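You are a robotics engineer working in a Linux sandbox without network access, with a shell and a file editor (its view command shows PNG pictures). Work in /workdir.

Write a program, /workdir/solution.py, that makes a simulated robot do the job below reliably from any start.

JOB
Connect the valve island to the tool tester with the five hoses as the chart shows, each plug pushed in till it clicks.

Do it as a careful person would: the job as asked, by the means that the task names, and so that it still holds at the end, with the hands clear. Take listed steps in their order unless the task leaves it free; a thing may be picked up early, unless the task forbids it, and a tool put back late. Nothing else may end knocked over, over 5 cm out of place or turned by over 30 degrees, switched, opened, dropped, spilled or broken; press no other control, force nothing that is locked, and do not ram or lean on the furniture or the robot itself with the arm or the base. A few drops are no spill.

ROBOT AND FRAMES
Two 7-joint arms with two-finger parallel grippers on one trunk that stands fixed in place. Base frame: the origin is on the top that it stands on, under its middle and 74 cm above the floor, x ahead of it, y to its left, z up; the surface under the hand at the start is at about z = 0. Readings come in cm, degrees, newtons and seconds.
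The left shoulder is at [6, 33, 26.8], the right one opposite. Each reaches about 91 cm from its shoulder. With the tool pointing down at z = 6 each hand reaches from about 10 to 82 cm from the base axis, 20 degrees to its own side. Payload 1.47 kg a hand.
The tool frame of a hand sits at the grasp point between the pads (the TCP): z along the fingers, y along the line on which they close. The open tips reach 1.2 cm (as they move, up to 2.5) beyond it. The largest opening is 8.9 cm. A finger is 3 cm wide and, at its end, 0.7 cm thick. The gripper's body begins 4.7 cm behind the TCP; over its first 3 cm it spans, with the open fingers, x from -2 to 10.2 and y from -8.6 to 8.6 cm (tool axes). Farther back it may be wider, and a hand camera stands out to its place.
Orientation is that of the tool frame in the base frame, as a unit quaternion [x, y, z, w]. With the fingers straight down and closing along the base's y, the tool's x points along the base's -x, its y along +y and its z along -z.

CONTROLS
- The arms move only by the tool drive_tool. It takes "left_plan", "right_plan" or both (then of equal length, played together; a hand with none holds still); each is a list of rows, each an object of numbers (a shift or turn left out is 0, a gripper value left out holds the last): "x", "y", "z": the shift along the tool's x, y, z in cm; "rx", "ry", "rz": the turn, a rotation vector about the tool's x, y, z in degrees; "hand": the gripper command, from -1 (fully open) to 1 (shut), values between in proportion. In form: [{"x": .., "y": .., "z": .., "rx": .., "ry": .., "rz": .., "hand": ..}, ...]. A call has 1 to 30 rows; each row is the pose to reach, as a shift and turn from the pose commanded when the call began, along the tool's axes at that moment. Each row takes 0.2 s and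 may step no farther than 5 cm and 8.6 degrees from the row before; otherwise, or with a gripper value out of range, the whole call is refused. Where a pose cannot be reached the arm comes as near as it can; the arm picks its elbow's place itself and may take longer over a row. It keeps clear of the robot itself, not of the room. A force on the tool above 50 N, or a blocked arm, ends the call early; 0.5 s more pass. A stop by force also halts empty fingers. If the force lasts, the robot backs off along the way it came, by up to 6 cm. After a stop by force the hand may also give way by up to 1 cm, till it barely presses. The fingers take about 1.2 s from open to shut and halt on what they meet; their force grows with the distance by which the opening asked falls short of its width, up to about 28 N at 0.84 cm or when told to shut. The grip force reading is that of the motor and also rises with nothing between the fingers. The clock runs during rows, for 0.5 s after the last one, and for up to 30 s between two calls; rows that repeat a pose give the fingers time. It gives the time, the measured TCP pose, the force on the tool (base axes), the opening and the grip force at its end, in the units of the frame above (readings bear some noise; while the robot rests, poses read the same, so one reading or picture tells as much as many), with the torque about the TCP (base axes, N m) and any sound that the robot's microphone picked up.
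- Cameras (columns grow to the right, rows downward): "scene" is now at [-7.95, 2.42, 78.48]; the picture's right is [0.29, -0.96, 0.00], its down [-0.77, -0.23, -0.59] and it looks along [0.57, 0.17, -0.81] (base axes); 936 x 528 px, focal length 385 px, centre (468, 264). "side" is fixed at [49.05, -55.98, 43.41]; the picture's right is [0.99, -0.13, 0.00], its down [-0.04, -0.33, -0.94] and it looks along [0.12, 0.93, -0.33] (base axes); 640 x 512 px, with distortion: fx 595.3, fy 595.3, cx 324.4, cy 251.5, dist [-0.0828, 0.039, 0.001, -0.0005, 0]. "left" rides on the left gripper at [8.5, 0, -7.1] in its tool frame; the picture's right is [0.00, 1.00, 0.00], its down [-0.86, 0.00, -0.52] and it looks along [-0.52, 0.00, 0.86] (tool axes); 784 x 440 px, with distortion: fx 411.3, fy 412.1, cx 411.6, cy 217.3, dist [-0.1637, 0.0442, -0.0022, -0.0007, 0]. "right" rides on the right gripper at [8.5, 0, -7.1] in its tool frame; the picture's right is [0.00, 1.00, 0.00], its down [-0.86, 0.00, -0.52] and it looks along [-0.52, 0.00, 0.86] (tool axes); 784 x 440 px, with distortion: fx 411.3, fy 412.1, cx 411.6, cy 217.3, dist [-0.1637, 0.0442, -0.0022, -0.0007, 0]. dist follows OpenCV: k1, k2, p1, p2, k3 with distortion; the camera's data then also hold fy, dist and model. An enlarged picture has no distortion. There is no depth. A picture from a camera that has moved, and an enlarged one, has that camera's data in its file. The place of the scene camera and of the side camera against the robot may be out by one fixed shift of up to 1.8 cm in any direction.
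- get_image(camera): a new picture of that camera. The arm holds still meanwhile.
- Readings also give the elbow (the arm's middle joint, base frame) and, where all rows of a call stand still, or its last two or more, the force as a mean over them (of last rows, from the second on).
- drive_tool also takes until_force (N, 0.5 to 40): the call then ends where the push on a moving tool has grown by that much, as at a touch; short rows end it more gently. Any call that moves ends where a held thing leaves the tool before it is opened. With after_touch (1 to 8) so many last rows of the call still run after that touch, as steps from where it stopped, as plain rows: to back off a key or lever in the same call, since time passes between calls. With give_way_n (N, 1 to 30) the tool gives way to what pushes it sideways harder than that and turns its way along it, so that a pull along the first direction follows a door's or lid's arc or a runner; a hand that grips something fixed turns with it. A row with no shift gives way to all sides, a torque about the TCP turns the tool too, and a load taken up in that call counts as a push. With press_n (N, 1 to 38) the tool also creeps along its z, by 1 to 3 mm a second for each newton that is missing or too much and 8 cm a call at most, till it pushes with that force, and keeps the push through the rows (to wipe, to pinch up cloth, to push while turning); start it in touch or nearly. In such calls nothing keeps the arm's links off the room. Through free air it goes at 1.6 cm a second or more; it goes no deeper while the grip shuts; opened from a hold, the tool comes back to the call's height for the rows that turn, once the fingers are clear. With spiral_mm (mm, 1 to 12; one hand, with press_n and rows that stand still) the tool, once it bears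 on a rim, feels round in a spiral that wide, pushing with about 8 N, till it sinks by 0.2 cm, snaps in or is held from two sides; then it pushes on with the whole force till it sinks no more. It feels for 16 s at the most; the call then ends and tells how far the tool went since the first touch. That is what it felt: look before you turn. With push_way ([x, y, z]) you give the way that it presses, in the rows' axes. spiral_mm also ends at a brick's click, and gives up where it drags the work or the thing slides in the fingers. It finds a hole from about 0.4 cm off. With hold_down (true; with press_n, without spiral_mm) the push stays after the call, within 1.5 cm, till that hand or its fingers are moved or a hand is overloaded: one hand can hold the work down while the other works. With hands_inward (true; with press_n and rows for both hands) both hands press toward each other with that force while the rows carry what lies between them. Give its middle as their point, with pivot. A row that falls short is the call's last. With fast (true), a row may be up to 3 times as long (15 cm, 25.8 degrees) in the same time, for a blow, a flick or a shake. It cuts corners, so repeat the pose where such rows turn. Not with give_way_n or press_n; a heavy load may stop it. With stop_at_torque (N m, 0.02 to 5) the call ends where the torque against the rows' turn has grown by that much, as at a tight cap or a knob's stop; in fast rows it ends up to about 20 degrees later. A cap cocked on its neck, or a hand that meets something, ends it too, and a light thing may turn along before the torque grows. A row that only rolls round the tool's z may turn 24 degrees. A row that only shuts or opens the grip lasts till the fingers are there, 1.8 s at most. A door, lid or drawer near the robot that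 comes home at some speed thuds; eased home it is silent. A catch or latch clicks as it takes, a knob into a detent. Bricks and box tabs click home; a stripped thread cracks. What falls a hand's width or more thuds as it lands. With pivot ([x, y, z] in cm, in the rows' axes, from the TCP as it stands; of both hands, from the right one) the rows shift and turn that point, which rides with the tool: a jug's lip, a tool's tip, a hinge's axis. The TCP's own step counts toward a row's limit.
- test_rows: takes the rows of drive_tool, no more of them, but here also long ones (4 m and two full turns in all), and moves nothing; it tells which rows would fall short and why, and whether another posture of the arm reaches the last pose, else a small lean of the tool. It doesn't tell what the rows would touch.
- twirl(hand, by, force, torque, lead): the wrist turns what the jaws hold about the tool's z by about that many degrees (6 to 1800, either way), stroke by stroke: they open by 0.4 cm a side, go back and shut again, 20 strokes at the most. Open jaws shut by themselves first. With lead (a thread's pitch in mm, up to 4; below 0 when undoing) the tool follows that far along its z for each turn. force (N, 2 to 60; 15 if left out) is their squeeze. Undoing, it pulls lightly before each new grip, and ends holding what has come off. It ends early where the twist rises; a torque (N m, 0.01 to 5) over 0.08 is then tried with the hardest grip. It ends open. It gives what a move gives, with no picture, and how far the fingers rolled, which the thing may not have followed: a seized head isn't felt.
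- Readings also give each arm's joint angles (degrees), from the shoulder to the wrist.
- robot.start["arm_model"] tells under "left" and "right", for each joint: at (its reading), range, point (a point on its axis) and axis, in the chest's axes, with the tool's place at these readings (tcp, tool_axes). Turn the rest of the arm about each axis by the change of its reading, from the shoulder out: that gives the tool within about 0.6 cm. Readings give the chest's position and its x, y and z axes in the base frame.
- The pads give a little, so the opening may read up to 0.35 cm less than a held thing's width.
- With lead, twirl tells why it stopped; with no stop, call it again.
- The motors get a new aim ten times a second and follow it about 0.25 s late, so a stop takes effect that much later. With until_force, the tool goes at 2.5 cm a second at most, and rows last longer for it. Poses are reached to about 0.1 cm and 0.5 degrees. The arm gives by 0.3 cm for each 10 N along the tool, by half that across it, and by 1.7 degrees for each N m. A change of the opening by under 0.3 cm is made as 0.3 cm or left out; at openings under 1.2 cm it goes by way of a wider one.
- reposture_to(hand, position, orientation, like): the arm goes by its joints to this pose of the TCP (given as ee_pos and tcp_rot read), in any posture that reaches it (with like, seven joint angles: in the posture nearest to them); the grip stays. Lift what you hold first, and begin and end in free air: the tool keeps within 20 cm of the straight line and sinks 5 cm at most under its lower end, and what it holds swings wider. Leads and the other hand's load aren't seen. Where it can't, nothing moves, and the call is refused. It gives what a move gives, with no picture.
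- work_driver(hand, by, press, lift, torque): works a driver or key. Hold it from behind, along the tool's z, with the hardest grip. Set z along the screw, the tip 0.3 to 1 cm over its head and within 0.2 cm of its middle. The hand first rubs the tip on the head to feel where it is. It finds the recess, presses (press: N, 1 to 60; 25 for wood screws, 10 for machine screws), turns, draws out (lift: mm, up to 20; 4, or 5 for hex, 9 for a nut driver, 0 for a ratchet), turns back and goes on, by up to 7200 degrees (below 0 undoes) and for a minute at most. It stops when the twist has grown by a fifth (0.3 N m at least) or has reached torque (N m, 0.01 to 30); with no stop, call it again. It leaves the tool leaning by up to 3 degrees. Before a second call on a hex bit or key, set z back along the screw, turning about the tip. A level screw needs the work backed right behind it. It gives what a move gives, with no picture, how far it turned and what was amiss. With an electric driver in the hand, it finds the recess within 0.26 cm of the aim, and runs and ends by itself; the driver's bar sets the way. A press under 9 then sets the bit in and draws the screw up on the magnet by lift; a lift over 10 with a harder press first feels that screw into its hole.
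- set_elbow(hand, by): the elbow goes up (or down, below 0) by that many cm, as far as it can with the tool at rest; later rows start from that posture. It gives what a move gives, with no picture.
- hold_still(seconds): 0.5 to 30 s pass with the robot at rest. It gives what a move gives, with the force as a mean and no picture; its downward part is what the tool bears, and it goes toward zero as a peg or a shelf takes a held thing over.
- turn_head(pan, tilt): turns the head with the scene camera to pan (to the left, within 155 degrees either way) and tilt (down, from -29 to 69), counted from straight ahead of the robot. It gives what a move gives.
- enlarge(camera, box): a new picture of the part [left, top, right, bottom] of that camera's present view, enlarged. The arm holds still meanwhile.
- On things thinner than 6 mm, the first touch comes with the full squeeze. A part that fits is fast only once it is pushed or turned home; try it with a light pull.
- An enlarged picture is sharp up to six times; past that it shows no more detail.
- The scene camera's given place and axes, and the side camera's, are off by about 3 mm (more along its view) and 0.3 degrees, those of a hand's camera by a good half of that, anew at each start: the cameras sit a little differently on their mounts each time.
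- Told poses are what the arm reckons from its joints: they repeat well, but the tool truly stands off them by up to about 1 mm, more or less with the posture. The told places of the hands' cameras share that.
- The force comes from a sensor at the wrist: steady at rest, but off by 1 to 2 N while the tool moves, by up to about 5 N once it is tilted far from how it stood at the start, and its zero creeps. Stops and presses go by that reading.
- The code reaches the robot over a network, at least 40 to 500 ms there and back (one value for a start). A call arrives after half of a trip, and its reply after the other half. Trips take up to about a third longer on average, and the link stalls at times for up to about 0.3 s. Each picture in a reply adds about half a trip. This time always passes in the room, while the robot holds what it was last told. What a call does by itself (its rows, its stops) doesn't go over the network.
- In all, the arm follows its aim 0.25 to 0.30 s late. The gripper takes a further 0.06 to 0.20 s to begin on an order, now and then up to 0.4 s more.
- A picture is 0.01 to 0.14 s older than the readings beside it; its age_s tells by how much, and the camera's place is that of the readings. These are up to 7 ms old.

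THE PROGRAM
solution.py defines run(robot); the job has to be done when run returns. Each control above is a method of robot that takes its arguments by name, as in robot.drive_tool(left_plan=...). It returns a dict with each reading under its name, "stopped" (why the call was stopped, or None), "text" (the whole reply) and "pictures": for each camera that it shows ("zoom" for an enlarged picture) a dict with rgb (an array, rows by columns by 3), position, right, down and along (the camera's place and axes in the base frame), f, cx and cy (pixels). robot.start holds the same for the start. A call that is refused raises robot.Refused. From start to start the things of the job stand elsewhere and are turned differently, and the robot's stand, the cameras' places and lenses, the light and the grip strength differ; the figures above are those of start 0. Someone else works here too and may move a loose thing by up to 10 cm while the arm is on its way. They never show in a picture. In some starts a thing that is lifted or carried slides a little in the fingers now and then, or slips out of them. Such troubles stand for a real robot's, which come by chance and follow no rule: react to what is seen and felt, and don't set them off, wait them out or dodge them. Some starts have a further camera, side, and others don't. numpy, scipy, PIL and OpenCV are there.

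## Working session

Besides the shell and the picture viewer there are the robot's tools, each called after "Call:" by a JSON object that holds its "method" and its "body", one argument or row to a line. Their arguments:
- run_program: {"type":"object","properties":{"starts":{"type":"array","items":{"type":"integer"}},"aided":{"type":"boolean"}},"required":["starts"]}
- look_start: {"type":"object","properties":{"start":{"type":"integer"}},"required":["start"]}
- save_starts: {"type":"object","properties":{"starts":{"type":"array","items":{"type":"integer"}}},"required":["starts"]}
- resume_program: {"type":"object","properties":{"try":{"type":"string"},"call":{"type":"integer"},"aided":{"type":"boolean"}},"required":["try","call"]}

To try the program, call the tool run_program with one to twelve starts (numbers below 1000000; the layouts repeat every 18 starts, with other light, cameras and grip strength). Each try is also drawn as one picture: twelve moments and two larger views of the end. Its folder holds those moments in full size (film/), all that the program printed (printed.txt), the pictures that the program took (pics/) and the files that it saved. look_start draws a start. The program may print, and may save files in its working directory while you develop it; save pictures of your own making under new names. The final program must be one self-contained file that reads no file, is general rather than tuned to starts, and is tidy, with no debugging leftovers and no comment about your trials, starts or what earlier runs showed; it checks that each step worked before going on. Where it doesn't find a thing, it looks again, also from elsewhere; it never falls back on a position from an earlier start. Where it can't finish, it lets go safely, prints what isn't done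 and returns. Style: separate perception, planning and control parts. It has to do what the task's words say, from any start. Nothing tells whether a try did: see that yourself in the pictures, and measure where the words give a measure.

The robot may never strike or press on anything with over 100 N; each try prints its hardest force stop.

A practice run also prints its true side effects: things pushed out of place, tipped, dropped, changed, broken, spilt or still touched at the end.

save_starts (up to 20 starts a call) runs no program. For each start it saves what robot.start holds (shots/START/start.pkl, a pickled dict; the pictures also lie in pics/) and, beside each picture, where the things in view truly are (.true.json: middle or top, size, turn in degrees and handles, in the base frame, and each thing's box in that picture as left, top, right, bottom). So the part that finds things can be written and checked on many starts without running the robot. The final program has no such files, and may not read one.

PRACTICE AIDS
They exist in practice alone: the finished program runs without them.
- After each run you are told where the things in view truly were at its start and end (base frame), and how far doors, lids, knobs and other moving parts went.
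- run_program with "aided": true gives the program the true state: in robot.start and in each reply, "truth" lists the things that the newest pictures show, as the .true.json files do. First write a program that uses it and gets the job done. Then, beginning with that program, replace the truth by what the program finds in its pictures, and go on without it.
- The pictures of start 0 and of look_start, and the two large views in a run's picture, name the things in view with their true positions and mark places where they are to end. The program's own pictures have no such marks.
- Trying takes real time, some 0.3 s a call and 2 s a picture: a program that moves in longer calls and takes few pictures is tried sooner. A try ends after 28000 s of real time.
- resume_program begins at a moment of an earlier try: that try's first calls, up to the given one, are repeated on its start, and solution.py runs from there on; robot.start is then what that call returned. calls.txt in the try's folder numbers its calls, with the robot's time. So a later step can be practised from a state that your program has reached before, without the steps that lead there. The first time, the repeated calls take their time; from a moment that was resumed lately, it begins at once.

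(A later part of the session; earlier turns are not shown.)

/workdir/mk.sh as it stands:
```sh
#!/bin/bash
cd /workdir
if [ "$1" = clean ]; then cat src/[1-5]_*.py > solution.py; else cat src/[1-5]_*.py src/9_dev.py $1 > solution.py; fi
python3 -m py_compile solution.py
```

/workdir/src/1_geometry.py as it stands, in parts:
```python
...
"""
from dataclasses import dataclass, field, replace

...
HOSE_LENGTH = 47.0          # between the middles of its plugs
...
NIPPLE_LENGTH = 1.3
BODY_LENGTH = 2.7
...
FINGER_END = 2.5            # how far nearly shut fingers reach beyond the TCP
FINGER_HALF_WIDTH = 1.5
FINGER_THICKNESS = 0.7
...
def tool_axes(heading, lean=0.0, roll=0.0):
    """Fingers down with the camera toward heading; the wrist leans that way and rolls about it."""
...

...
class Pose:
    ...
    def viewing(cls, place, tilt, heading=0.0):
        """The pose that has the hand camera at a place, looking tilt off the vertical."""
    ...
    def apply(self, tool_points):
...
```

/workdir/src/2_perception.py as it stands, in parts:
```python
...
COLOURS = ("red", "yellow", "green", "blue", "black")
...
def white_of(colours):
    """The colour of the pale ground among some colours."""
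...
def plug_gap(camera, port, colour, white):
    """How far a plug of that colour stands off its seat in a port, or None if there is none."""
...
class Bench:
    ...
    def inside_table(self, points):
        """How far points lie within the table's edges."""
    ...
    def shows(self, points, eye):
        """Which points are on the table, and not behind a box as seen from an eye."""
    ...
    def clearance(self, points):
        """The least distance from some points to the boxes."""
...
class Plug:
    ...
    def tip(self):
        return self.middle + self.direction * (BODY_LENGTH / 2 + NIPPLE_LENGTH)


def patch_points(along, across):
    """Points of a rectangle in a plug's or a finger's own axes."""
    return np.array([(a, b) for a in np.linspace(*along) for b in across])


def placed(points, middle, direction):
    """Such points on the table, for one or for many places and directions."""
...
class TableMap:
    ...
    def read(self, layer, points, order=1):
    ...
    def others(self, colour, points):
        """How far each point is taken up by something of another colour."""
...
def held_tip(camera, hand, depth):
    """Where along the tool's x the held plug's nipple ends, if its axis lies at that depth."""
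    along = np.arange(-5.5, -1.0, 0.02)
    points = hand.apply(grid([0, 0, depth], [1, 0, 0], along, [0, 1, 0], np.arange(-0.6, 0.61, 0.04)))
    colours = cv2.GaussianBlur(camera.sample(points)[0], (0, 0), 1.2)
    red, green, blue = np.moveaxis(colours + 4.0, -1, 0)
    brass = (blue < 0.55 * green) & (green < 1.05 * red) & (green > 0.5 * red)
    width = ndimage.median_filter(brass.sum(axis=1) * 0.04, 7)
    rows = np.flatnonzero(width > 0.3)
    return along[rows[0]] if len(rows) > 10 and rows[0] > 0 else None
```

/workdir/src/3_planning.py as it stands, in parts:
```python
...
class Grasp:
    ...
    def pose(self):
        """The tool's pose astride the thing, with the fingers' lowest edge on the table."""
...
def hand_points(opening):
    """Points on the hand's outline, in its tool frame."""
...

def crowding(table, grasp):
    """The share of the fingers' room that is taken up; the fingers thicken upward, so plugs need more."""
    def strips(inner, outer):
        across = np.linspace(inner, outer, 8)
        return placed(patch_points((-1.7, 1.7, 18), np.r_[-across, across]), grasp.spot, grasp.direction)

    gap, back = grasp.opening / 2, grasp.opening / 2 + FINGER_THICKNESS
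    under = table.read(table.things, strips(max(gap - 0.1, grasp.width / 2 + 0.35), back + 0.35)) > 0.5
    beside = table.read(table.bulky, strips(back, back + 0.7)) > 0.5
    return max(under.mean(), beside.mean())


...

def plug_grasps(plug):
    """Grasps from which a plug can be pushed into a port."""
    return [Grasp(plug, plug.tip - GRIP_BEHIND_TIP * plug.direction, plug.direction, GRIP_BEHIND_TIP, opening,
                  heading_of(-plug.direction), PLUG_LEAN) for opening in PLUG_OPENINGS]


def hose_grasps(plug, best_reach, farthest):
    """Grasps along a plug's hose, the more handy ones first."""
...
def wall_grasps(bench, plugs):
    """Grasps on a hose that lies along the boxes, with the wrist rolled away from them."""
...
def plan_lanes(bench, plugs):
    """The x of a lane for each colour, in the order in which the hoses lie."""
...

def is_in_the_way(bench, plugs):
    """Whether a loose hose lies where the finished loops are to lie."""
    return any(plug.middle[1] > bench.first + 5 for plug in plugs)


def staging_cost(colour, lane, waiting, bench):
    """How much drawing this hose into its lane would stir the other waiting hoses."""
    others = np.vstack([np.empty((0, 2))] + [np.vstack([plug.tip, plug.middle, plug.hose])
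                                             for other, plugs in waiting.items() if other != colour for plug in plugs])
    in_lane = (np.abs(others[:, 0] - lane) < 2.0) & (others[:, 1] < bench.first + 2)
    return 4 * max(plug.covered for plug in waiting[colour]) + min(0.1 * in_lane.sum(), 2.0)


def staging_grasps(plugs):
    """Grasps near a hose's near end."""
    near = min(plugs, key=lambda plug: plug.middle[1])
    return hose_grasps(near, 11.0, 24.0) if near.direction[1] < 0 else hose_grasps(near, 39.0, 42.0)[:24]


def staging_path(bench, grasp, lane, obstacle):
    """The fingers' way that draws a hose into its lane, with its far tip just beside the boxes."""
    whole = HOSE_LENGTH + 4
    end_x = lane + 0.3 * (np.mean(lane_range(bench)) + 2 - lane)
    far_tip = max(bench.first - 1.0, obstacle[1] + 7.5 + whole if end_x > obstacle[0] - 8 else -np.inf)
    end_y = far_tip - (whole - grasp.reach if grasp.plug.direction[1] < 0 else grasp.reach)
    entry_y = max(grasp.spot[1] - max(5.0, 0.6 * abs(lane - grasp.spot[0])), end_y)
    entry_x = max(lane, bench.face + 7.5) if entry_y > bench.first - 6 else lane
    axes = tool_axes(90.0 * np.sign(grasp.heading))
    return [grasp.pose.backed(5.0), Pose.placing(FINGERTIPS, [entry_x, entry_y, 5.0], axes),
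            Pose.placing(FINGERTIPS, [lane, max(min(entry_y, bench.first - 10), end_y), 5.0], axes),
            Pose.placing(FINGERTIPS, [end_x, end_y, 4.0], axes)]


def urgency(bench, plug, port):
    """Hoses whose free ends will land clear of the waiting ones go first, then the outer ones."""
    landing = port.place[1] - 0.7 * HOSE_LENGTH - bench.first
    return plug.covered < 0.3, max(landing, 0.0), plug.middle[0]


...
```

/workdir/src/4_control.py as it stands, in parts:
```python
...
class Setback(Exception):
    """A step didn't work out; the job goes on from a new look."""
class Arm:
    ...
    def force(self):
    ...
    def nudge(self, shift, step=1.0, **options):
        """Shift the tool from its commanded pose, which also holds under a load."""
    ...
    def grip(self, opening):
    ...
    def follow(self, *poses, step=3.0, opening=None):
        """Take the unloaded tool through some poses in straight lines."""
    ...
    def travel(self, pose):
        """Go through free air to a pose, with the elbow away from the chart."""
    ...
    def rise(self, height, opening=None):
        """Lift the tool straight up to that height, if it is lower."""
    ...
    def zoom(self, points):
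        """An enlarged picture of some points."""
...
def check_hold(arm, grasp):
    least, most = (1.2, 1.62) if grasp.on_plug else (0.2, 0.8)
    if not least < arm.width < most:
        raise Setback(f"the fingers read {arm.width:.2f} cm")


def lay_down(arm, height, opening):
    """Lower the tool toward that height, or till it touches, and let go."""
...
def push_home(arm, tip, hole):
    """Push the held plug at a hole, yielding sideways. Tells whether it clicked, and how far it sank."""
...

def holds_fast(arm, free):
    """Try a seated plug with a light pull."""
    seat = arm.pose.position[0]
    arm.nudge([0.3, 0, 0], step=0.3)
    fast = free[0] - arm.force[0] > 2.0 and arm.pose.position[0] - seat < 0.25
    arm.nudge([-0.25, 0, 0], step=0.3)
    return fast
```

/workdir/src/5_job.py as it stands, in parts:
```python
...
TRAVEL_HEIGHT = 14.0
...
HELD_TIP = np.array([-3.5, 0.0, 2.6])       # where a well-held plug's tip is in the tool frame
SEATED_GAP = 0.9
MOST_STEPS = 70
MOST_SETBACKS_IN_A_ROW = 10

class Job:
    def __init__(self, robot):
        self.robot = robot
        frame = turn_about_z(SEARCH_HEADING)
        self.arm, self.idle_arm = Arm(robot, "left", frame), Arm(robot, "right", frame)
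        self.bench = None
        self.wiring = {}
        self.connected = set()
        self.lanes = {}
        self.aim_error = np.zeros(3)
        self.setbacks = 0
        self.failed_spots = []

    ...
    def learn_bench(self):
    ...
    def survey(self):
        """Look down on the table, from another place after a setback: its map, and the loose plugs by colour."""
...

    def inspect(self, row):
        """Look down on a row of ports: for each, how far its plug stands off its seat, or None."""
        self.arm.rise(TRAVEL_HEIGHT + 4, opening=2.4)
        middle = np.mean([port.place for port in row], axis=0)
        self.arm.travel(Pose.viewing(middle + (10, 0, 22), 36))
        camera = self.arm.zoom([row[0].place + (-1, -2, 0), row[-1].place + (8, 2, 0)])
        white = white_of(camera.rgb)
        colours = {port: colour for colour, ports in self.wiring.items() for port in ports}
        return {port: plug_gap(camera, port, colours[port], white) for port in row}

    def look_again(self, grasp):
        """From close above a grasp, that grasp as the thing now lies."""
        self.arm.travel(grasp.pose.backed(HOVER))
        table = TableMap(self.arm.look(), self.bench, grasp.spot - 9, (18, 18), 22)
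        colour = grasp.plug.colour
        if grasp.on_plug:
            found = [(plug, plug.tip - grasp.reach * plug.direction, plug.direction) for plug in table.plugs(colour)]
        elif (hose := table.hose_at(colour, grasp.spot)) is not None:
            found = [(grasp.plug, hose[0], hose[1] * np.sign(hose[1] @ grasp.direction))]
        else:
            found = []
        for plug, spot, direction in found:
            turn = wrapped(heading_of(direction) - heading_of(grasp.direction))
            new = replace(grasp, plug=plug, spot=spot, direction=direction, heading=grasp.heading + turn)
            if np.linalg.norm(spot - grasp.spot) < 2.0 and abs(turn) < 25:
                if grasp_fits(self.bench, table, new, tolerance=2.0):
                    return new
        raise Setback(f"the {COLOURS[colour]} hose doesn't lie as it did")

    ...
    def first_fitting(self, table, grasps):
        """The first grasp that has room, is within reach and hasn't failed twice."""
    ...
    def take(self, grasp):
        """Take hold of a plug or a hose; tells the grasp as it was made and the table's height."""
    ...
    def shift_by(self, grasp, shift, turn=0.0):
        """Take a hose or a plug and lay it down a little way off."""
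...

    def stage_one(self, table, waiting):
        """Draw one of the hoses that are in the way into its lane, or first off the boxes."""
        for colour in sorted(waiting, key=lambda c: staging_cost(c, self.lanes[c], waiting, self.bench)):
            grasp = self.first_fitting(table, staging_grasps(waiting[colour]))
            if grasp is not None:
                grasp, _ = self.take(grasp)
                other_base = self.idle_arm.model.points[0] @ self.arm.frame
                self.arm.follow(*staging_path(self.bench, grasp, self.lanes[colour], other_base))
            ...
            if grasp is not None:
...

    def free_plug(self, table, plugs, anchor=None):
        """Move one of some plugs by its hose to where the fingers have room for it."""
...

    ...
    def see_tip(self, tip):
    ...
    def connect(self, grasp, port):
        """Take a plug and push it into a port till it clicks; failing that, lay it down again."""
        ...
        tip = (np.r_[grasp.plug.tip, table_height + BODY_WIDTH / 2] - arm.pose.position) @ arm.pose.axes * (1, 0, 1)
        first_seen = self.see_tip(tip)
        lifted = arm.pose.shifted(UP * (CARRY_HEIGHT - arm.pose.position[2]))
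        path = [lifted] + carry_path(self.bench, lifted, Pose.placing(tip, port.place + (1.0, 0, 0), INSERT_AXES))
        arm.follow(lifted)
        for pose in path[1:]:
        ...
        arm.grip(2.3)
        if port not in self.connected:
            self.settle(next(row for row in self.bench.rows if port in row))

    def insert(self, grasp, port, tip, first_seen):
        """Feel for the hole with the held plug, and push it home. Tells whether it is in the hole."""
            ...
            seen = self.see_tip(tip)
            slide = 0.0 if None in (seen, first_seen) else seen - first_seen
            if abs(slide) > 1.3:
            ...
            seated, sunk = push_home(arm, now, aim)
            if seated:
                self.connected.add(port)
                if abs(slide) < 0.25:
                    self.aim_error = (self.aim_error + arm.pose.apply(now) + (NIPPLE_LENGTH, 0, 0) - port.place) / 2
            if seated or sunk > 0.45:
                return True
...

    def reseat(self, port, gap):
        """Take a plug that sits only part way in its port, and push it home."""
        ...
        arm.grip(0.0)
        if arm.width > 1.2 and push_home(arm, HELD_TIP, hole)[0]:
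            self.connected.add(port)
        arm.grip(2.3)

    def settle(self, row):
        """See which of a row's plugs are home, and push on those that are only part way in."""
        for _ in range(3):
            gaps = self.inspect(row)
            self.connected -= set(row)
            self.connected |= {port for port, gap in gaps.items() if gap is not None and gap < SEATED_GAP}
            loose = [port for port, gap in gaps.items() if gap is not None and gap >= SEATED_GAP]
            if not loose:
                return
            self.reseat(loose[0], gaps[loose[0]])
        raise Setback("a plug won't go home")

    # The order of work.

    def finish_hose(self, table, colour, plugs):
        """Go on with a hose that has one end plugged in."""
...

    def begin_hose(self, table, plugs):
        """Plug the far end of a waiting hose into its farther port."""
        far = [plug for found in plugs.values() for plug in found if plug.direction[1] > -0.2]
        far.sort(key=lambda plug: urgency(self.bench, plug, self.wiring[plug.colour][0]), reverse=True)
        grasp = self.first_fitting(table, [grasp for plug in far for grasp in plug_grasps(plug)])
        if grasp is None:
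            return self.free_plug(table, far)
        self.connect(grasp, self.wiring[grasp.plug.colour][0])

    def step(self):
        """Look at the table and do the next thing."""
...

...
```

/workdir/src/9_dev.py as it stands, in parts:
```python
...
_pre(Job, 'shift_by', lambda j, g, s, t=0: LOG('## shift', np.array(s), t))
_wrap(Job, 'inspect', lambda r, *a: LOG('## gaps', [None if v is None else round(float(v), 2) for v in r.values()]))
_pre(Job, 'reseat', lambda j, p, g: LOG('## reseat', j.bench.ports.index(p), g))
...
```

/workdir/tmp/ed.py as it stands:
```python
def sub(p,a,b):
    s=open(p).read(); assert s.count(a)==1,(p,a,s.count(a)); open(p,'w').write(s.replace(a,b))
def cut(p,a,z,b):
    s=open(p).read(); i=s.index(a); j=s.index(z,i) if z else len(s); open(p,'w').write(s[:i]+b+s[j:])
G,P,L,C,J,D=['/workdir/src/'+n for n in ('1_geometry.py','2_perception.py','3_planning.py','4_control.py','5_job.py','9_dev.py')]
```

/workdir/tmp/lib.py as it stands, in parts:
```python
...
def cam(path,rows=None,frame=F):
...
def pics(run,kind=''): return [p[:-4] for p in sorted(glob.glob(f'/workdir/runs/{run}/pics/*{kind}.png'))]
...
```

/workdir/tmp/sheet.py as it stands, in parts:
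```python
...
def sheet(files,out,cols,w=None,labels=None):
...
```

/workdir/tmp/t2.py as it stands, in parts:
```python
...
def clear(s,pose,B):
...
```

```bash
cd /workdir && cat > tmp/e1.py <<'EOF'
exec(open('tmp/ed.py').read())
sub(P,'''    rows = np.flatnonzero(width > 0.3)
    return along[rows[0]] if len(rows) > 10 and rows[0] > 0 else None
''','''    stretches, _ = ndimage.label(ndimage.binary_closing(np.pad(width > 0.3, 15), np.ones(15))[15:-15])
    starts = [rows.start for rows, in ndimage.find_objects(stretches) if rows.stop - rows.start > 20]
    return along[starts[-1]] if starts and starts[-1] > 0 else None
''')
cut(L,'def crowding','def plug_grasps','''def crowding(table, grasp, margin):
    """The share of the fingers' room that is taken up; the fingers thicken upward, so plugs need more."""
    def strips(inner, outer, length):
        across = np.linspace(inner, outer, 8)
        return placed(patch_points((-length, length, 18), np.r_[-across, across]), grasp.spot, grasp.direction)

    gap, back = grasp.opening / 2, grasp.opening / 2 + FINGER_THICKNESS
    length = FINGER_HALF_WIDTH + 0.2 + (0.0 if grasp.on_plug else margin)
    taken = [table.read(table.things, strips(max(gap - 0.1, grasp.width / 2 + 0.35), back + 0.35, length)),
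             table.read(table.bulky, strips(back, back + 0.7, length))]
    if not grasp.on_plug:
        # The nipple of a plug nearby may lie hidden under the hose.
        taken.append(table.others(grasp.plug.colour, strips(0.0, gap, length + NIPPLE_LENGTH)))
    return max((part > 0.5).mean() for part in taken)


def grasp_fits(bench, table, grasp, caution=1.0):
    """Whether the fingers have room there, and the hand keeps off the boxes."""
    return (bench.inside_table(grasp.spot) > 0.3
            and bench.clearance(grasp.pose.apply(hand_points(grasp.opening))) > 0.2 + 0.2 * caution
            and crowding(table, grasp, 0.5 * caution) < 0.03 - 0.015 * caution)


''')
sub(J,'tolerance=2.0','caution=0.0')
sub(P,'''        return self.middle + self.direction * (BODY_LENGTH / 2 + NIPPLE_LENGTH)
''','''        return self.middle + self.direction * (BODY_LENGTH / 2 + NIPPLE_LENGTH)

    @property
    def is_far_end(self):
        """Whether it points along the bench, away from the robot."""
        return self.direction[1] > -0.2
''')
cut(L,'def is_in_the_way','def staging_cost','''def is_in_the_way(bench, plugs):
    """Whether a loose hose lies where the finished loops are to lie, or may do so unseen."""
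    if not any(plug.is_far_end for plug in plugs):
        return any(plug.middle[1] > bench.first + 3 - HOSE_LENGTH for plug in plugs)
    return any(plug.middle[1] > bench.first + (5.0 if plug.middle[0] > bench.face + 7 else -1.8) for plug in plugs)


''')
sub(L,"return hose_grasps(near, 11.0, 24.0) if near.direction[1] < 0 else hose_grasps(near, 39.0, 42.0)[:24]",
      "return hose_grasps(near, 39.0, 42.0)[:24] if near.is_far_end else hose_grasps(near, 11.0, 24.0)")
sub(L,"end_y = far_tip - (whole - grasp.reach if grasp.plug.direction[1] < 0 else grasp.reach)",
      "end_y = far_tip - (grasp.reach if grasp.plug.is_far_end else whole - grasp.reach)")
sub(C,"else (0.2, 0.8)","else (0.35, 0.635)")
cut(C,'def holds_fast','','''def holds_fast(arm, free):
    """Try a seated plug with a light pull."""
    seat = arm.pose.position[0]
    pull = np.array([0.33 + 0.065 * np.clip(arm.force[0] - free[0], -2.0, 4.0), 0.0, 0.0])
    arm.nudge(pull)
    fast = free[0] - arm.force[0] > 2.0 and arm.pose.position[0] - seat < 0.25
    arm.nudge([-0.3, 0, 0])
    return fast


''')
cut(J,'    def stage_one','    def free_plug','''    def draw_aside(self, grasp):
        """Take a hose and draw it into its lane."""
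        grasp, _ = self.take(grasp)
        other_base = self.idle_arm.model.points[0] @ self.arm.frame
        self.arm.follow(*staging_path(self.bench, grasp, self.lanes[grasp.plug.colour], other_base))
        check_hold(self.arm, grasp)
        lay_down(self.arm, grasp.pose.position[2] + 0.5, grasp.opening)

    def stage_one(self, table, waiting):
        """Draw one of the hoses that are in the way into its lane, or first off the boxes."""
        for colour in sorted(waiting, key=lambda c: staging_cost(c, self.lanes[c], waiting, self.bench)):
            grasp = self.first_fitting(table, staging_grasps(waiting[colour]))
            if grasp is not None:
                return self.draw_aside(grasp)
        for plugs in waiting.values():
            grasp = self.first_fitting(table, wall_grasps(self.bench, plugs))
            if grasp is not None and grasp.plug.is_far_end:
                return self.shift_by(grasp, (self.bench.face + 13 - grasp.spot[0], -2.0))
            if grasp is not None:
                return self.draw_aside(grasp)
        raise Setback("no hose can be drawn aside")

''')
sub(J,'''        first_seen = self.see_tip(tip)
''','''        first_seen = self.see_tip(tip)
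        if first_seen is None or abs(first_seen - tip[0] + NIPPLE_BULGE) > 0.45:
            first_seen = tip[0] - NIPPLE_BULGE
''')
sub(J,"slide = 0.0 if None in (seen, first_seen) else seen - first_seen","slide = 0.0 if seen is None else seen - first_seen")
sub(J,"SEATED_GAP = 0.9\n","NIPPLE_BULGE = 0.2          # how far the nipple's outline shows beyond its tip\nSEATED_GAP = 0.3\nINSPECTION_VIEWS = (((10, 0, 22), 36), ((6, -5, 24), 26))\n")
cut(J,'    def inspect','    def look_again','''    def inspect(self, ports):
        """Look down on some ports of a row: how far their plugs stand off their seats, for those that show."""
        colours = {port: colour for colour, pair in self.wiring.items() for port in pair}
        middle, gaps = np.mean([port.place for port in ports], axis=0), {}
        self.arm.rise(TRAVEL_HEIGHT + 4, opening=2.4)
        for offset, tilt in INSPECTION_VIEWS:
            self.arm.travel(Pose.viewing(middle + offset, tilt))
            camera = self.arm.zoom([ports[0].place + (-1, -6, 0), ports[-1].place + (8, 6, 0)])
            for port in ports:
                gap = plug_gap(camera, port, colours[port], white_of(camera.rgb))
                if gap is not None:
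                    gaps[port] = min(gap, gaps.get(port, gap))
            if all(gaps.get(port, np.inf) < SEATED_GAP for port in ports):
                break
        return gaps

''')
sub(J,"        self.connected = set()\n","        self.connected = set()      # the ports that have their plug\n        self.seated = set()         # those whose plug is known to be home\n")
sub(J,'''        if port not in self.connected:
            self.settle(next(row for row in self.bench.rows if port in row))
''','''        self.connected.add(port)
        if port not in self.seated:
            self.settle([port])
''')
sub(J,'''            if seated:
                self.connected.add(port)
''','''            if seated:
                self.seated.add(port)
''')
cut(J,"        if arm.width > 1.2 and push_home","    # The order of work.",'''        if arm.width > 1.2 and push_home(arm, HELD_TIP, hole)[0]:
            self.seated.add(port)
        arm.grip(2.3)

    def settle(self, ports):
        """See which ports of a row have their plugs home, and push on those that are only part way in."""
        gaps = self.inspect(ports)
        self.connected -= set(ports) - set(gaps)
        self.seated = (self.seated - set(ports)) | {port for port, gap in gaps.items() if gap < SEATED_GAP}
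        for port, gap in gaps.items():
            if port not in self.seated:
                self.reseat(port, gap)

''')
cut(J,'    def begin_hose','    def step','''    def begin_hose(self, table, plugs):
        """Plug the far end of a waiting hose into its farther port; after many setbacks either end will do."""
        ends = [plug for found in plugs.values() for plug in found if plug.is_far_end or self.setbacks > 4]
        ends.sort(key=lambda plug: urgency(self.bench, plug, self.wiring[plug.colour][0]), reverse=True)
        grasp = self.first_fitting(table, [grasp for plug in ends for grasp in plug_grasps(plug)])
        if grasp is None:
            return self.free_plug(table, ends)
        self.connect(grasp, self.wiring[grasp.plug.colour][0])

''')
sub(L,'"""Hoses whose free ends will land clear of the waiting ones go first, then the outer ones."""','"""Hoses that lie on top go first, then those whose free ends will land clear, then the outer ones."""')
sub(L,"return plug.covered < 0.3, max","return plug.is_far_end, plug.covered < 0.3, max")
cut(J,'    def step(self)','','''    def handle_next(self):
        """Look at the table and do the next thing with a hose."""
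        table, plugs = self.survey()
        self.lanes = self.lanes or plan_lanes(self.bench, plugs)
        begun = [colour for colour in plugs if self.connected & set(self.wiring[colour])]
        waiting = {colour: found for colour, found in plugs.items() if is_in_the_way(self.bench, found)}
        if begun:
            self.finish_hose(table, begun[0], plugs[begun[0]])
        elif waiting and self.setbacks < MOST_SETBACKS_IN_A_ROW / 2:
            self.stage_one(table, waiting)
        else:
            self.begin_hose(table, plugs)

    def advance(self):
        """Do the next step of the job; tells whether all is done and checked."""
        if not self.wiring:
            self.learn_bench()
        elif len(self.connected) < len(self.bench.ports):
            self.handle_next()
        else:
            for row in self.bench.rows:
                self.settle(row)
            if self.connected - self.seated:
                raise Setback("a plug won't go home")
        return len(self.seated) == len(self.bench.ports) and self.checked

    def let_go(self):
        """Lay down whatever the fingers hold, and lift the hand clear."""
        with suppress(Setback, self.robot.Refused):
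            if self.arm.holds_something and self.arm.pose.position[0] > self.bench.face + 5:
                lay_down(self.arm, FINGER_END + 1.5, 2.4)
            else:
                self.arm.grip(2.4)
            self.arm.rise(TRAVEL_HEIGHT + 6)

    def work(self):
        """Do the job; tells what kept it from being finished, or None."""
        trouble = "it took too many steps"
        for _ in range(MOST_STEPS):
            try:
                if self.advance():
                    trouble = None
                    break
                self.setbacks, self.failed_spots = 0, []
            except (Setback, self.robot.Refused) as setback:
                self.let_go()
                self.setbacks += 1
                if self.setbacks == MOST_SETBACKS_IN_A_ROW:
                    trouble = str(setback)
                    break
        self.let_go()
        return trouble


def run(robot):
    job = Job(robot)
    trouble = job.work()
    if trouble is None:
        print("All five hoses are connected as the chart shows.")
    else:
        left = [COLOURS[colour] for colour, ports in job.wiring.items() if set(ports) - job.seated]
        print(f"Not done ({trouble}). Hoses not connected at both ends: {', '.join(left) or 'all'}.")
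''')
sub(J,'''                raise Setback("a plug won't go home")
        return len(self.seated) == len(self.bench.ports) and self.checked
''','''                raise Setback("a plug won't go home")
            return len(self.seated) == len(self.bench.ports)
        return False
''')
sub(J,"MOST_SETBACKS_IN_A_ROW = 10","MOST_SETBACKS_IN_A_ROW = 12")
sub(J,"MOST_STEPS = 70","MOST_STEPS = 80")
sub(G,"from dataclasses import","from contextlib import suppress\nfrom dataclasses import")
sub(D,"[None if v is None else round(float(v), 2) for v in r.values()]","[round(float(v), 2) for v in r.values()]")
EOF
python3 tmp/e1.py && ./mk.sh && python3 tmp/names.py
cat > tmp/t5.py <<'EOF'
# held_tip regression on zoom pictures
exec(open('tmp/lib.py').read())
import re,sys
from scipy.spatial.transform import Rotation
for run in sys.argv[1:]:
    L=open(f'runs/{run}/log.txt').read().split('\n')
    ps=[p for p in pics(run) if not p.split('/')[-1].startswith('000')]
    calls=[i for i,l in enumerate(L) if re.match(r'\d+ (get_image|enlarge)',l)]
    out=[]
    for i,p in zip(calls,ps):
        if 'see_tip' in L[i]:
            c=cam(p);left=[q for q in pics(run,'left') if q<p][-1]
            tip=np.array([float(v) for v in L[i-1].split('[')[1].strip(']').split()])
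            old=L[i+1].split()[-1]
            # hand pose from the log position and the camera's right axis
            j=max(k for k in range(i) if ' p [' in L[k]);pos=np.array([float(v) for v in L[j].split(' p [')[1].split(']')[0].split()])
            h=float(re.search(r' h(-?\d+)',L[j]).group(1));ax=tool_axes(h,8.0)
            new=held_tip(c,Pose(pos,ax),tip[2])
            out.append(f"{old[:5]}>{new if new is None else round(new,2)}")
    print(*out)
EOF
python3 tmp/t5.py 014_start0 014_start8 014_start16
```

```text
undefined set()
unused []
-3.64>-3.66 -3.70>-3.68 -3.64>-3.64 -3.64>-3.62 None>None -3.72>-3.72 -3.50>-3.54 -3.52>-3.54 -3.70>-3.66 -3.68>-3.66 -3.58>-3.58 -3.62>-3.62 -3.62>-3.62 -3.66>-3.66 -3.56>-3.52 -3.58>-3.62
-3.54>-3.58 -3.64>-3.64 -3.74>-3.76 -3.74>-3.78 -5.36>-5.34 -3.86>-3.86 -5.34>-5.36 -3.92>-3.92 -4.02>-3.98 -4.08>-4.1 -4.10>-4.04 -4.12>-4.1 -3.56>-3.54 -3.48>-3.48 -3.48>-3.46 -3.58>-3.58 -3.72>-3.66 -3.78>-3.74 -3.62>-3.62 -3.68>-3.7 -3.76>-3.8 -3.92>-3.94 -3.86>-3.88 -3.94>-3.9 -3.60>-3.62 -3.66>-3.66
-3.60>-3.66 -3.78>-3.8 -3.78>-3.78 -3.74>-3.8 -3.64>None -3.74>-3.74 -3.74>-3.74 -3.84>-3.82 -3.54>None -3.78>-3.78 -3.70>-3.68 -3.92>-3.92 -3.76>-3.76 -3.84>-3.86 -3.68>-3.68 -3.80>-3.8 -3.68>None -3.82>-3.82 -3.68>-3.64 -3.72>-3.74
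```

```bash
cd /workdir && python3 - <<'EOF'
exec(open('tmp/lib.py').read())
import re,sys
sys.path.insert(0,'tmp');from sheet import sheet
fs=[]
for run,idx in (('014_start0',[4]),('014_start8',[4,5,8,11]),('014_start16',[4,8,16])):
    L=open(f'runs/{run}/log.txt').read().split('\n')
    ps=[p for p in pics(run) if not p.split('/')[-1].startswith('000')]
    calls=[i for i,l in enumerate(L) if re.match(r'\d+ (get_image|enlarge)',l)]
    z=[p for i,p in zip(calls,ps) if 'see_tip' in L[i]]
    fs+=[z[i]+'.png' for i in idx]
sheet(fs,'tmp/s.jpg',4,390)
EOF
```

```text
(no output)
```

View /workdir/tmp/s.jpg

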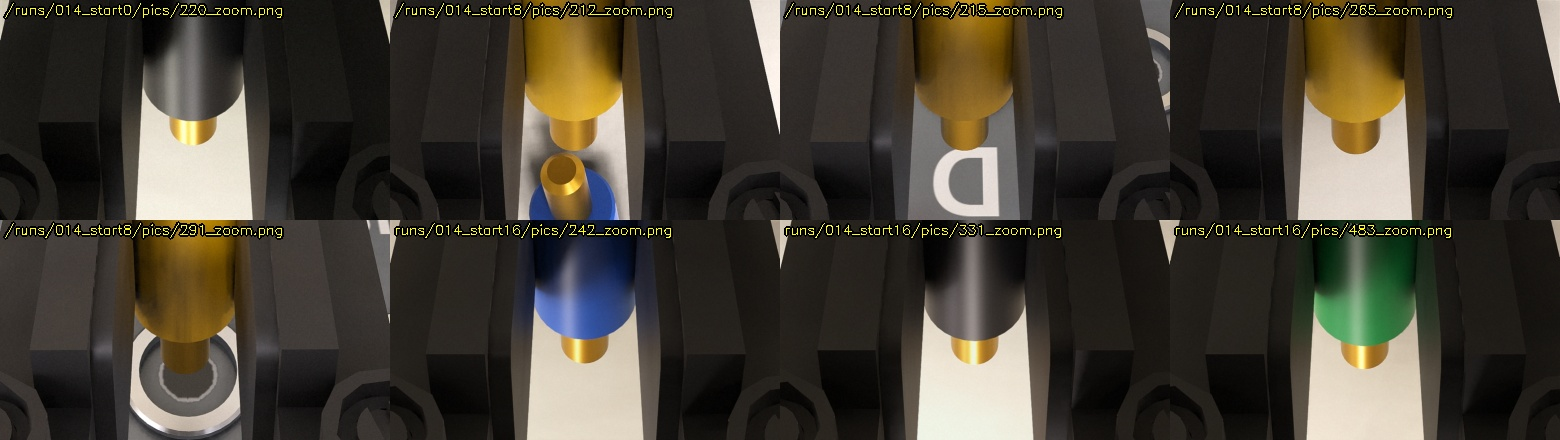

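```bash
cd /workdir && cat > tmp/e2.py <<'EOF'
exec(open('tmp/ed.py').read())
cut(P,"    brass = (blue < 0.55",'','''    brass = (blue < 0.58 * green) & (green < 1.05 * red) & (green > 0.5 * red)
    filled = np.maximum.accumulate(brass, axis=1) & np.maximum.accumulate(brass[:, ::-1], axis=1)[:, ::-1]
    stretches, _ = ndimage.label(ndimage.median_filter(filled.sum(axis=1) * 0.04, 7) > 0.35)
    starts = [rows.start for rows, in ndimage.find_objects(stretches) if rows.stop - rows.start > 10]
    return along[starts[-1]] if starts and starts[-1] > 0 else None


''')
EOF
python3 tmp/e2.py; python3 tmp/t5.py 014_start0 014_start8 014_start16 014_start4; ./mk.sh
```

```text
-3.64>-3.66 -3.70>-3.68 -3.64>-3.62 -3.64>-3.62 None>-3.52 -3.72>-3.72 -3.50>-3.52 -3.52>-3.54 -3.70>-3.66 -3.68>-3.64 -3.58>-3.58 -3.62>-3.6 -3.62>-3.6 -3.66>-3.66 -3.56>-3.52 -3.58>-3.58
-3.54>-3.58 -3.64>-3.6 -3.74>-3.76 -3.74>-3.78 -5.36>-3.76 -3.86>-3.84 -5.34>-5.34 -3.92>-3.9 -4.02>-3.98 -4.08>-4.08 -4.10>-4.06 -4.12>-4.1 -3.56>-3.54 -3.48>-3.46 -3.48>-3.46 -3.58>-3.58 -3.72>-3.66 -3.78>-3.72 -3.62>-3.62 -3.68>-3.68 -3.76>-3.78 -3.92>-3.92 -3.86>-3.86 -3.94>-3.9 -3.60>-3.62 -3.66>-3.66
-3.60>-3.68 -3.78>-3.76 -3.78>-3.76 -3.74>-3.78 -3.64>-3.64 -3.74>-3.72 -3.74>-3.72 -3.84>-3.82 -3.54>-3.62 -3.78>-3.76 -3.70>-3.66 -3.92>-3.92 -3.76>-3.8 -3.84>-3.86 -3.68>-3.66 -3.80>-3.8 -3.68>-3.74 -3.82>-3.82 -3.68>-3.64 -3.72>-3.72
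-3.68>-3.64 -3.66>-3.66 -3.72>-3.7 -3.72>-3.72 -3.72>-3.7 -3.76>-3.74 -3.64>-3.62 -3.64>-3.62 -3.54>-3.58 -3.68>-3.7 -3.70>-3.7 -3.72>-3.74 -3.66>-3.64 -3.70>-3.68 -3.68>-3.64 -3.68>-3.7 -3.54>-3.54 -3.56>-3.54 -3.70>-3.72 -3.66>-3.68
```

Call:
{"method": "run_program", "body": {
  "starts": [18,26,13,3,11,1,2,5]
}}

```text
start 18: the program ran to its end; ended at 710 s after 495 calls; force stops 0; side effects: none; picture: runs/015_start18/film.png
truly, at the start (base frame, cm): blue hose middle [48.4, 36.0, 0.4]; blue hose plug middle [32.3, 19.8, 0.7], turned 134.0 degrees; blue hose plug middle [65.0, 51.7, 0.7], turned 130.0 degrees; green hose middle [46.1, 23.0, 0.4]; green hose plug middle [33.9, 3.7, 0.7], turned 148.0 degrees; green hose plug middle [60.5, 40.8, 0.7], turned 135.0 degrees; red hose middle [64.4, 19.7, 0.4]; red hose plug middle [47.7, 4.1, 0.7], turned 133.0 degrees; red hose plug middle [81.3, 35.1, 0.7], turned 133.0 degrees; yellow hose middle [55.3, 23.1, 0.5]; yellow hose plug middle [42.5, 4.1, 0.7], turned 143.0 degrees; yellow hose plug middle [66.7, 42.8, 0.7], turned 151.0 degrees; black hose middle [60.4, 28.0, 0.4]; black hose plug middle [41.9, 14.6, 0.7], turned -55.0 degrees; black hose plug middle [77.8, 42.6, 0.7], turned -47.0 degrees; air line chart middle [30.6, 54.4, 16.8], turned 62.0 degrees
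truly, at the end (base frame, cm): blue hose middle [53.2, 27.6, 2.7]; blue hose plug middle [36.2, 25.1, 4.2], turned -131.0 degrees; blue hose plug middle [55.0, 43.9, 4.2], turned -88.0 degrees; green hose middle [54.3, 27.2, 3.0]; green hose plug middle [38.7, 27.6, 4.2], turned -123.0 degrees; green hose plug middle [52.4, 41.3, 4.2], turned -100.0 degrees; red hose middle [58.2, 32.9, 2.1]; red hose plug middle [41.3, 30.2, 4.2], turned -133.0 degrees; red hose plug middle [60.1, 48.9, 4.2], turned -77.0 degrees; yellow hose middle [60.1, 34.4, 3.2]; yellow hose plug middle [43.8, 32.7, 4.1], turned 54.0 degrees; yellow hose plug middle [62.6, 51.5, 4.1], turned 155.0 degrees; black hose middle [60.9, 33.5, 2.1]; black hose plug middle [46.4, 35.2, 4.2], turned -131.0 degrees; black hose plug middle [57.5, 46.4, 4.2], turned 27.0 degrees; air line chart middle [30.6, 54.4, 16.8], turned 62.0 degrees
All five hoses are connected as the chart shows.

start 26: the program ran to its end; ended at 149 s after 113 calls; force stops 0; side effects: none; picture: runs/015_start26/film.png
truly, at the start (base frame, cm): blue hose middle [58.4, 29.3, 0.4]; blue hose plug middle [42.3, 13.0, 0.7], turned -45.0 degrees; blue hose plug middle [74.6, 45.4, 0.7], turned -45.0 degrees; green hose middle [50.7, 36.8, 0.4]; green hose plug middle [33.8, 21.4, 0.7], turned 131.0 degrees; green hose plug middle [67.7, 52.0, 0.7], turned 132.0 degrees; red hose middle [52.9, 23.6, 0.6]; red hose plug middle [42.0, 3.7, 0.7], turned 141.0 degrees; red hose plug middle [57.8, 45.5, 0.8], turned 154.0 degrees; yellow hose middle [53.2, 29.9, 0.4]; yellow hose plug middle [37.6, 13.2, 0.7], turned -43.0 degrees; yellow hose plug middle [68.9, 46.4, 0.7], turned -44.0 degrees;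 black hose middle [65.8, 23.3, 0.4]; black hose plug middle [50.4, 6.4, 0.7], turned 136.0 degrees; black hose plug middle [80.6, 40.7, 0.7], turned 142.0 degrees; air line chart middle [30.7, 46.8, 16.8], turned 47.0 degrees
truly, at the end (base frame, cm): blue hose middle [28.3, -4.7, 0.4]; blue hose plug middle [11.5, -20.2, 0.7], turned 132.0 degrees; blue hose plug middle [44.7, 11.2, 0.7], turned -50.0 degrees; green hose middle [23.1, 6.6, 0.4]; green hose plug middle [8.2, -10.7, 0.7], turned -40.0 degrees; green hose plug middle [38.1, 23.8, 0.7], turned -43.0 degrees; red hose middle [23.4, -0.1, 0.5]; red hose plug middle [9.8, -18.4, 0.8], turned -148.0 degrees; red hose plug middle [36.1, 19.0, 0.8], turned 38.0 degrees; yellow hose middle [23.8, -0.1, 0.6]; yellow hose plug middle [7.1, -15.8, 0.7], turned -49.0 degrees; yellow hose plug middle [39.4, 16.5, 0.7], turned -41.0 degrees; black hose middle [65.8, 23.3, 0.4]; black hose plug middle [50.4, 6.4, 0.7], turned 136.0 degrees; black hose plug middle [80.6, 40.7, 0.7], turned 142.0 degrees
Not done (a move fell short). Hoses not connected at both ends: red, yellow, green, blue, black.

start 13: the program ran to its end; ended at 678 s after 512 calls; force stops 0; side effects: none; picture: runs/015_start13/film.png
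truly, at the start (base frame, cm): blue hose middle [47.5, 30.2, 0.5]; blue hose plug middle [38.8, 9.3, 0.7], turned -15.0 degrees; blue hose plug middle [60.3, 49.0, 0.7], turned -41.0 degrees; green hose middle [46.3, 26.6, 0.4]; green hose plug middle [30.0, 10.9, 0.7], turned 137.0 degrees; green hose plug middle [64.0, 40.9, 0.7], turned 130.0 degrees; red hose middle [63.6, 23.8, 0.4]; red hose plug middle [47.4, 7.8, 0.7], turned 134.0 degrees; red hose plug middle [80.0, 39.8, 0.7], turned 134.0 degrees; yellow hose middle [54.3, 26.7, 0.5]; yellow hose plug middle [34.9, 14.9, 1.2], turned 116.0 degrees; yellow hose plug middle [69.8, 42.9, 0.7], turned 146.0 degrees; black hose middle [61.2, 26.4, 0.4]; black hose plug middle [45.2, 10.2, 0.7], turned -46.0 degrees; black hose plug middle [77.5, 42.5, 0.7], turned 135.0 degrees; air line chart middle [33.6, 55.1, 16.8], turned 56.0 degrees
truly, at the end (base frame, cm): blue hose middle [52.5, 26.8, 3.4]; blue hose plug middle [36.2, 25.1, 4.2], turned 48.0 degrees; blue hose plug middle [55.0, 43.9, 4.1], turned 62.0 degrees; green hose middle [54.3, 27.2, 2.8]; green hose plug middle [38.7, 27.6, 4.2], turned -133.0 degrees; green hose plug middle [52.4, 41.3, 4.2], turned 41.0 degrees; red hose middle [58.3, 32.8, 2.5]; red hose plug middle [41.3, 30.2, 4.2], turned -131.0 degrees; red hose plug middle [60.1, 48.9, 4.2], turned -106.0 degrees; yellow hose middle [60.0, 34.5, 2.2]; yellow hose plug middle [43.9, 32.7, 4.1], turned 58.0 degrees; yellow hose plug middle [62.6, 51.5, 4.1], turned 60.0 degrees; black hose middle [61.0, 33.4, 2.6]; black hose plug middle [46.4, 35.3, 4.2], turned -133.0 degrees; black hose plug middle [57.5, 46.4, 4.2], turned -82.0 degrees; air line chart middle [33.6, 55.1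, 16.8], turned 56.0 degrees
All five hoses are connected as the chart shows.

start 3: the program ran to its end; ended at 775 s after 591 calls; force stops 0; side effects: none; picture: runs/015_start3/film.png
truly, at the start (base frame, cm): blue hose middle [59.3, 29.1, 0.4]; blue hose plug middle [43.2, 12.8, 0.7], turned 135.0 degrees; blue hose plug middle [75.4, 45.2, 0.7], turned 135.0 degrees; green hose middle [52.8, 38.2, 0.5]; green hose plug middle [38.0, 21.0, 0.8], turned 166.0 degrees; green hose plug middle [69.6, 53.5, 0.7], turned 131.0 degrees; red hose middle [59.4, 16.5, 0.4]; red hose plug middle [43.0, 0.5, 0.7], turned 133.0 degrees; red hose plug middle [75.7, 32.5, 0.7], turned 135.0 degrees; yellow hose middle [41.9, 29.0, 0.5]; yellow hose plug middle [24.8, 13.8, 0.7], turned -51.0 degrees; yellow hose plug middle [57.3, 45.8, 0.8], turned -15.0 degrees; black hose middle [62.3, 23.5, 0.4]; black hose plug middle [47.2, 6.3, 0.7], turned 140.0 degrees; black hose plug middle [77.6, 40.4, 0.7], turned 139.0 degrees; air line chart middle [35.1, 58.2, 16.8], turned 41.0 degrees
truly, at the end (base frame, cm): blue hose middle [53.3, 27.7, 2.8]; blue hose plug middle [36.2, 25.1, 4.2], turned -129.0 degrees; blue hose plug middle [55.0, 43.9, 4.2], turned -130.0 degrees; green hose middle [54.4, 27.2, 3.0]; green hose plug middle [38.7, 27.6, 4.2], turned -133.0 degrees; green hose plug middle [52.4, 41.3, 4.2], turned -123.0 degrees; red hose middle [58.0, 32.6, 2.4]; red hose plug middle [41.3, 30.1, 4.2], turned 48.0 degrees; red hose plug middle [60.1, 49.0, 4.2], turned 51.0 degrees; yellow hose middle [60.8, 35.3, 2.4]; yellow hose plug middle [43.8, 32.7, 4.2], turned -128.0 degrees; yellow hose plug middle [62.6, 51.5, 4.2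], turned -133.0 degrees; black hose middle [60.9, 33.4, 2.3]; black hose plug middle [46.4, 35.2, 4.2], turned -133.0 degrees; black hose plug middle [57.5, 46.4, 4.2], turned -109.0 degrees; air line chart middle [35.1, 58.2, 16.8], turned 41.0 degrees
All five hoses are connected as the chart shows.

start 11: the program ran to its end; ended at 575 s after 445 calls; force stops 0; side effects: none; picture: runs/015_start11/film.png
truly, at the start (base frame, cm): blue hose middle [53.4, 24.9, 0.4]; blue hose plug middle [37.4, 8.5, 0.7], turned 135.0 degrees; blue hose plug middle [69.6, 41.1, 0.7], turned 135.0 degrees; green hose middle [49.0, 35.7, 0.4]; green hose plug middle [34.1, 18.4, 0.7], turned -41.0 degrees; green hose plug middle [64.0, 52.9, 0.7], turned 139.0 degrees; red hose middle [58.9, 15.7, 0.4]; red hose plug middle [43.4, -1.1, 0.7], turned 137.0 degrees; red hose plug middle [74.5, 32.4, 0.7], turned 137.0 degrees; yellow hose middle [57.0, 33.5, 0.4]; yellow hose plug middle [40.2, 18.0, 0.7], turned -48.0 degrees; yellow hose plug middle [74.0, 48.7, 0.7], turned -48.0 degrees; black hose middle [59.4, 21.9, 0.4]; black hose plug middle [43.4, 5.5, 0.7], turned -45.0 degrees; black hose plug middle [75.5, 38.1, 0.7], turned 135.0 degrees; air line chart middle [27.4, 54.5, 16.8], turned 48.0 degrees
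truly, at the end (base frame, cm): blue hose middle [53.3, 27.6, 2.9]; blue hose plug middle [36.2, 25.1, 4.2], turned -132.0 degrees; blue hose plug middle [55.0, 43.9, 4.2], turned 33.0 degrees; green hose middle [54.4, 27.2, 3.1]; green hose plug middle [38.7, 27.6, 4.2], turned -132.0 degrees; green hose plug middle [52.4, 41.3, 4.2], turned 35.0 degrees; red hose middle [58.3, 32.8, 2.3]; red hose plug middle [41.3, 30.2, 4.2], turned -132.0 degrees; red hose plug middle [60.1, 48.9, 4.2], turned -66.0 degrees; yellow hose middle [60.8, 35.4, 2.1]; yellow hose plug middle [43.8, 32.7, 4.2], turned -131.0 degrees; yellow hose plug middle [62.6, 51.5, 4.2], turned 31.0 degrees; black hose middle [60.9, 33.5, 2.3]; black hose plug middle [46.4, 35.2, 4.2], turned -130.0 degrees; black hose plug middle [57.5, 46.4, 4.2], turned 7.0 degrees; air line chart middle [27.4, 54.5, 16.8], turned 48.0 degrees
All five hoses are connected as the chart shows.

start 1: the program ran to its end; ended at 1018 s after 782 calls; force stops 0; side effects: none; picture: runs/015_start1/film.png
truly, at the start (base frame, cm): blue hose middle [57.1, 19.2, 0.7]; blue hose plug middle [37.1, 8.2, 0.7], turned -60.0 degrees; blue hose plug middle [78.1, 28.4, 0.7], turned -47.0 degrees; green hose middle [43.7, 27.7, 0.6]; green hose plug middle [29.0, 10.2, 0.7], turned 136.0 degrees; green hose plug middle [57.2, 46.2, 0.8], turned 130.0 degrees; red hose middle [66.7, 23.4, 0.4]; red hose plug middle [51.3, 6.6, 0.7], turned 137.0 degrees; red hose plug middle [82.3, 40.1, 0.7], turned 135.0 degrees; yellow hose middle [52.5, 38.0, 0.4]; yellow hose plug middle [35.3, 22.9, 0.7], turned -49.0 degrees; yellow hose plug middle [68.9, 53.8, 0.7], turned -42.0 degrees; black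 hose middle [62.2, 28.0, 0.4]; black hose plug middle [50.5, 8.7, 0.7], turned 158.0 degrees; black hose plug middle [77.0, 45.3, 0.7], turned 138.0 degrees; air line chart middle [33.6, 53.9, 16.8], turned 56.0 degrees
truly, at the end (base frame, cm): blue hose middle [53.2, 27.7, 2.3]; blue hose plug middle [36.2, 25.1, 4.2], turned -131.0 degrees; blue hose plug middle [55.0, 43.9, 4.2], turned 35.0 degrees; green hose middle [53.2, 25.8, 3.1]; green hose plug middle [38.7, 27.6, 4.1], turned 59.0 degrees; green hose plug middle [52.4, 41.3, 4.2], turned 56.0 degrees; red hose middle [58.2, 32.8, 2.1]; red hose plug middle [41.3, 30.2, 4.2], turned -129.0 degrees; red hose plug middle [60.1, 48.9, 4.2], turned -132.0 degrees; yellow hose middle [60.9, 35.3, 3.0]; yellow hose plug middle [43.8, 32.7, 4.2], turned -134.0 degrees; yellow hose plug middle [62.6, 51.5, 4.2], turned 43.0 degrees; black hose middle [59.4, 31.9, 2.3]; black hose plug middle [46.4, 35.2, 4.1], turned 55.0 degrees; black hose plug middle [57.6, 46.4, 4.1], turned 68.0 degrees; air line chart middle [33.6, 53.9, 16.8], turned 56.0 degrees
All five hoses are connected as the chart shows.

start 2: the program ran to its end; ended at 132 s after 98 calls; force stops 0; side effects: none; picture: runs/015_start2/film.png
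truly, at the start (base frame, cm): blue hose middle [40.0, 24.6, 0.4]; blue hose plug middle [24.0, 8.3, 0.7], turned 135.0 degrees; blue hose plug middle [56.1, 40.8, 0.7], turned 135.0 degrees; green hose middle [42.2, 20.0, 0.4]; green hose plug middle [26.8, 3.1, 0.7], turned -43.0 degrees; green hose plug middle [57.7, 36.7, 0.7], turned 137.0 degrees; red hose middle [63.8, 17.6, 0.4]; red hose plug middle [47.7, 1.5, 0.7], turned 135.0 degrees; red hose plug middle [80.1, 33.7, 0.7], turned 135.0 degrees; yellow hose middle [51.6, 16.2, 0.6]; yellow hose plug middle [35.2, 0.4, 0.7], turned 132.0 degrees; yellow hose plug middle [66.1, 33.5, 0.7], turned 134.0 degrees; black hose middle [57.5, 20.5, 0.5]; black hose plug middle [43.2, 2.7, 0.7], turned -40.0 degrees; black hose plug middle [73.6, 36.7, 0.7], turned -49.0 degrees; air line chart middle [31.6, 49.0, 16.8], turned 45.0 degrees
truly, at the end (base frame, cm): blue hose middle [18.4, -0.2, 0.4]; blue hose plug middle [2.1, -16.3, 0.7], turned -46.0 degrees; blue hose plug middle [33.6, 16.8, 0.7], turned -42.0 degrees; green hose middle [20.5, -3.6, 0.4]; green hose plug middle [3.9, -19.3, 0.7], turned -45.0 degrees; green hose plug middle [36.1, 13.0, 0.7], turned 154.0 degrees; red hose middle [29.1, -9.5, 0.4]; red hose plug middle [11.7, -24.2, 0.7], turned 133.0 degrees; red hose plug middle [47.3, 4.4, 0.7], turned 130.0 degrees; yellow hose middle [51.6, 16.2, 0.6]; yellow hose plug middle [35.2, 0.4, 0.7], turned 132.0 degrees; yellow hose plug middle [66.1, 33.5, 0.7], turned 134.0 degrees; black hose middle [57.5, 20.5, 0.5]; black hose plug middle [43.2, 2.7, 0.7], turned -40.0 degrees; black hose plug middle [73.6, 36.7, 0.7], turned -49.0 degrees
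Not done (a move fell short). Hoses not connected at both ends: red, yellow, green, blue, black.

start 5: the program ran to its end; ended at 710 s after 460 calls; force stops 0; side effects: none; picture: runs/015_start5/film.png
truly, at the start (base frame, cm): blue hose middle [48.3, 28.4, 0.6]; blue hose plug middle [37.9, 8.0, 0.7], turned 151.0 degrees; blue hose plug middle [59.3, 48.5, 0.7], turned 147.0 degrees; green hose middle [52.4, 35.4, 0.4]; green hose plug middle [37.4, 18.4, 0.7], turned 142.0 degrees; green hose plug middle [68.5, 51.5, 0.7], turned 136.0 degrees; red hose middle [62.2, 20.6, 0.4]; red hose plug middle [47.1, 3.4, 0.7], turned 138.0 degrees; red hose plug middle [77.4, 37.6, 0.7], turned 138.0 degrees; yellow hose middle [54.9, 32.7, 0.5]; yellow hose plug middle [38.5, 16.8, 0.8], turned 155.0 degrees; yellow hose plug middle [70.8, 49.1, 0.7], turned 138.0 degrees; black hose middle [60.0, 26.1, 0.4]; black hose plug middle [44.6, 9.2, 0.7], turned -43.0 degrees; black hose plug middle [75.5, 42.8, 0.7], turned 137.0 degrees; air line chart middle [31.2, 54.9, 16.8], turned 63.0 degrees
truly, at the end (base frame, cm): blue hose middle [53.3, 27.7, 2.8]; blue hose plug middle [36.2, 25.1, 4.2], turned -133.0 degrees; blue hose plug middle [55.0, 43.9, 4.2], turned 34.0 degrees; green hose middle [54.3, 27.1, 3.0]; green hose plug middle [38.7, 27.6, 4.2], turned -126.0 degrees; green hose plug middle [52.4, 41.3, 4.2], turned -133.0 degrees; red hose middle [58.3, 32.8, 2.3]; red hose plug middle [41.3, 30.2, 4.2], turned -131.0 degrees; red hose plug middle [60.1, 48.9, 4.2], turned 29.0 degrees; yellow hose middle [60.8, 35.4, 2.1]; yellow hose plug middle [43.8, 32.7, 4.2], turned -130.0 degrees; yellow hose plug middle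 [62.6, 51.5, 4.2], turned -129.0 degrees; black hose middle [60.9, 33.4, 2.3]; black hose plug middle [46.3, 35.2, 4.2], turned -129.0 degrees; black hose plug middle [57.5, 46.4, 4.2], turned -38.0 degrees; air line chart middle [31.2, 54.9, 16.8], turned 63.0 degrees
All five hoses are connected as the chart shows.
```

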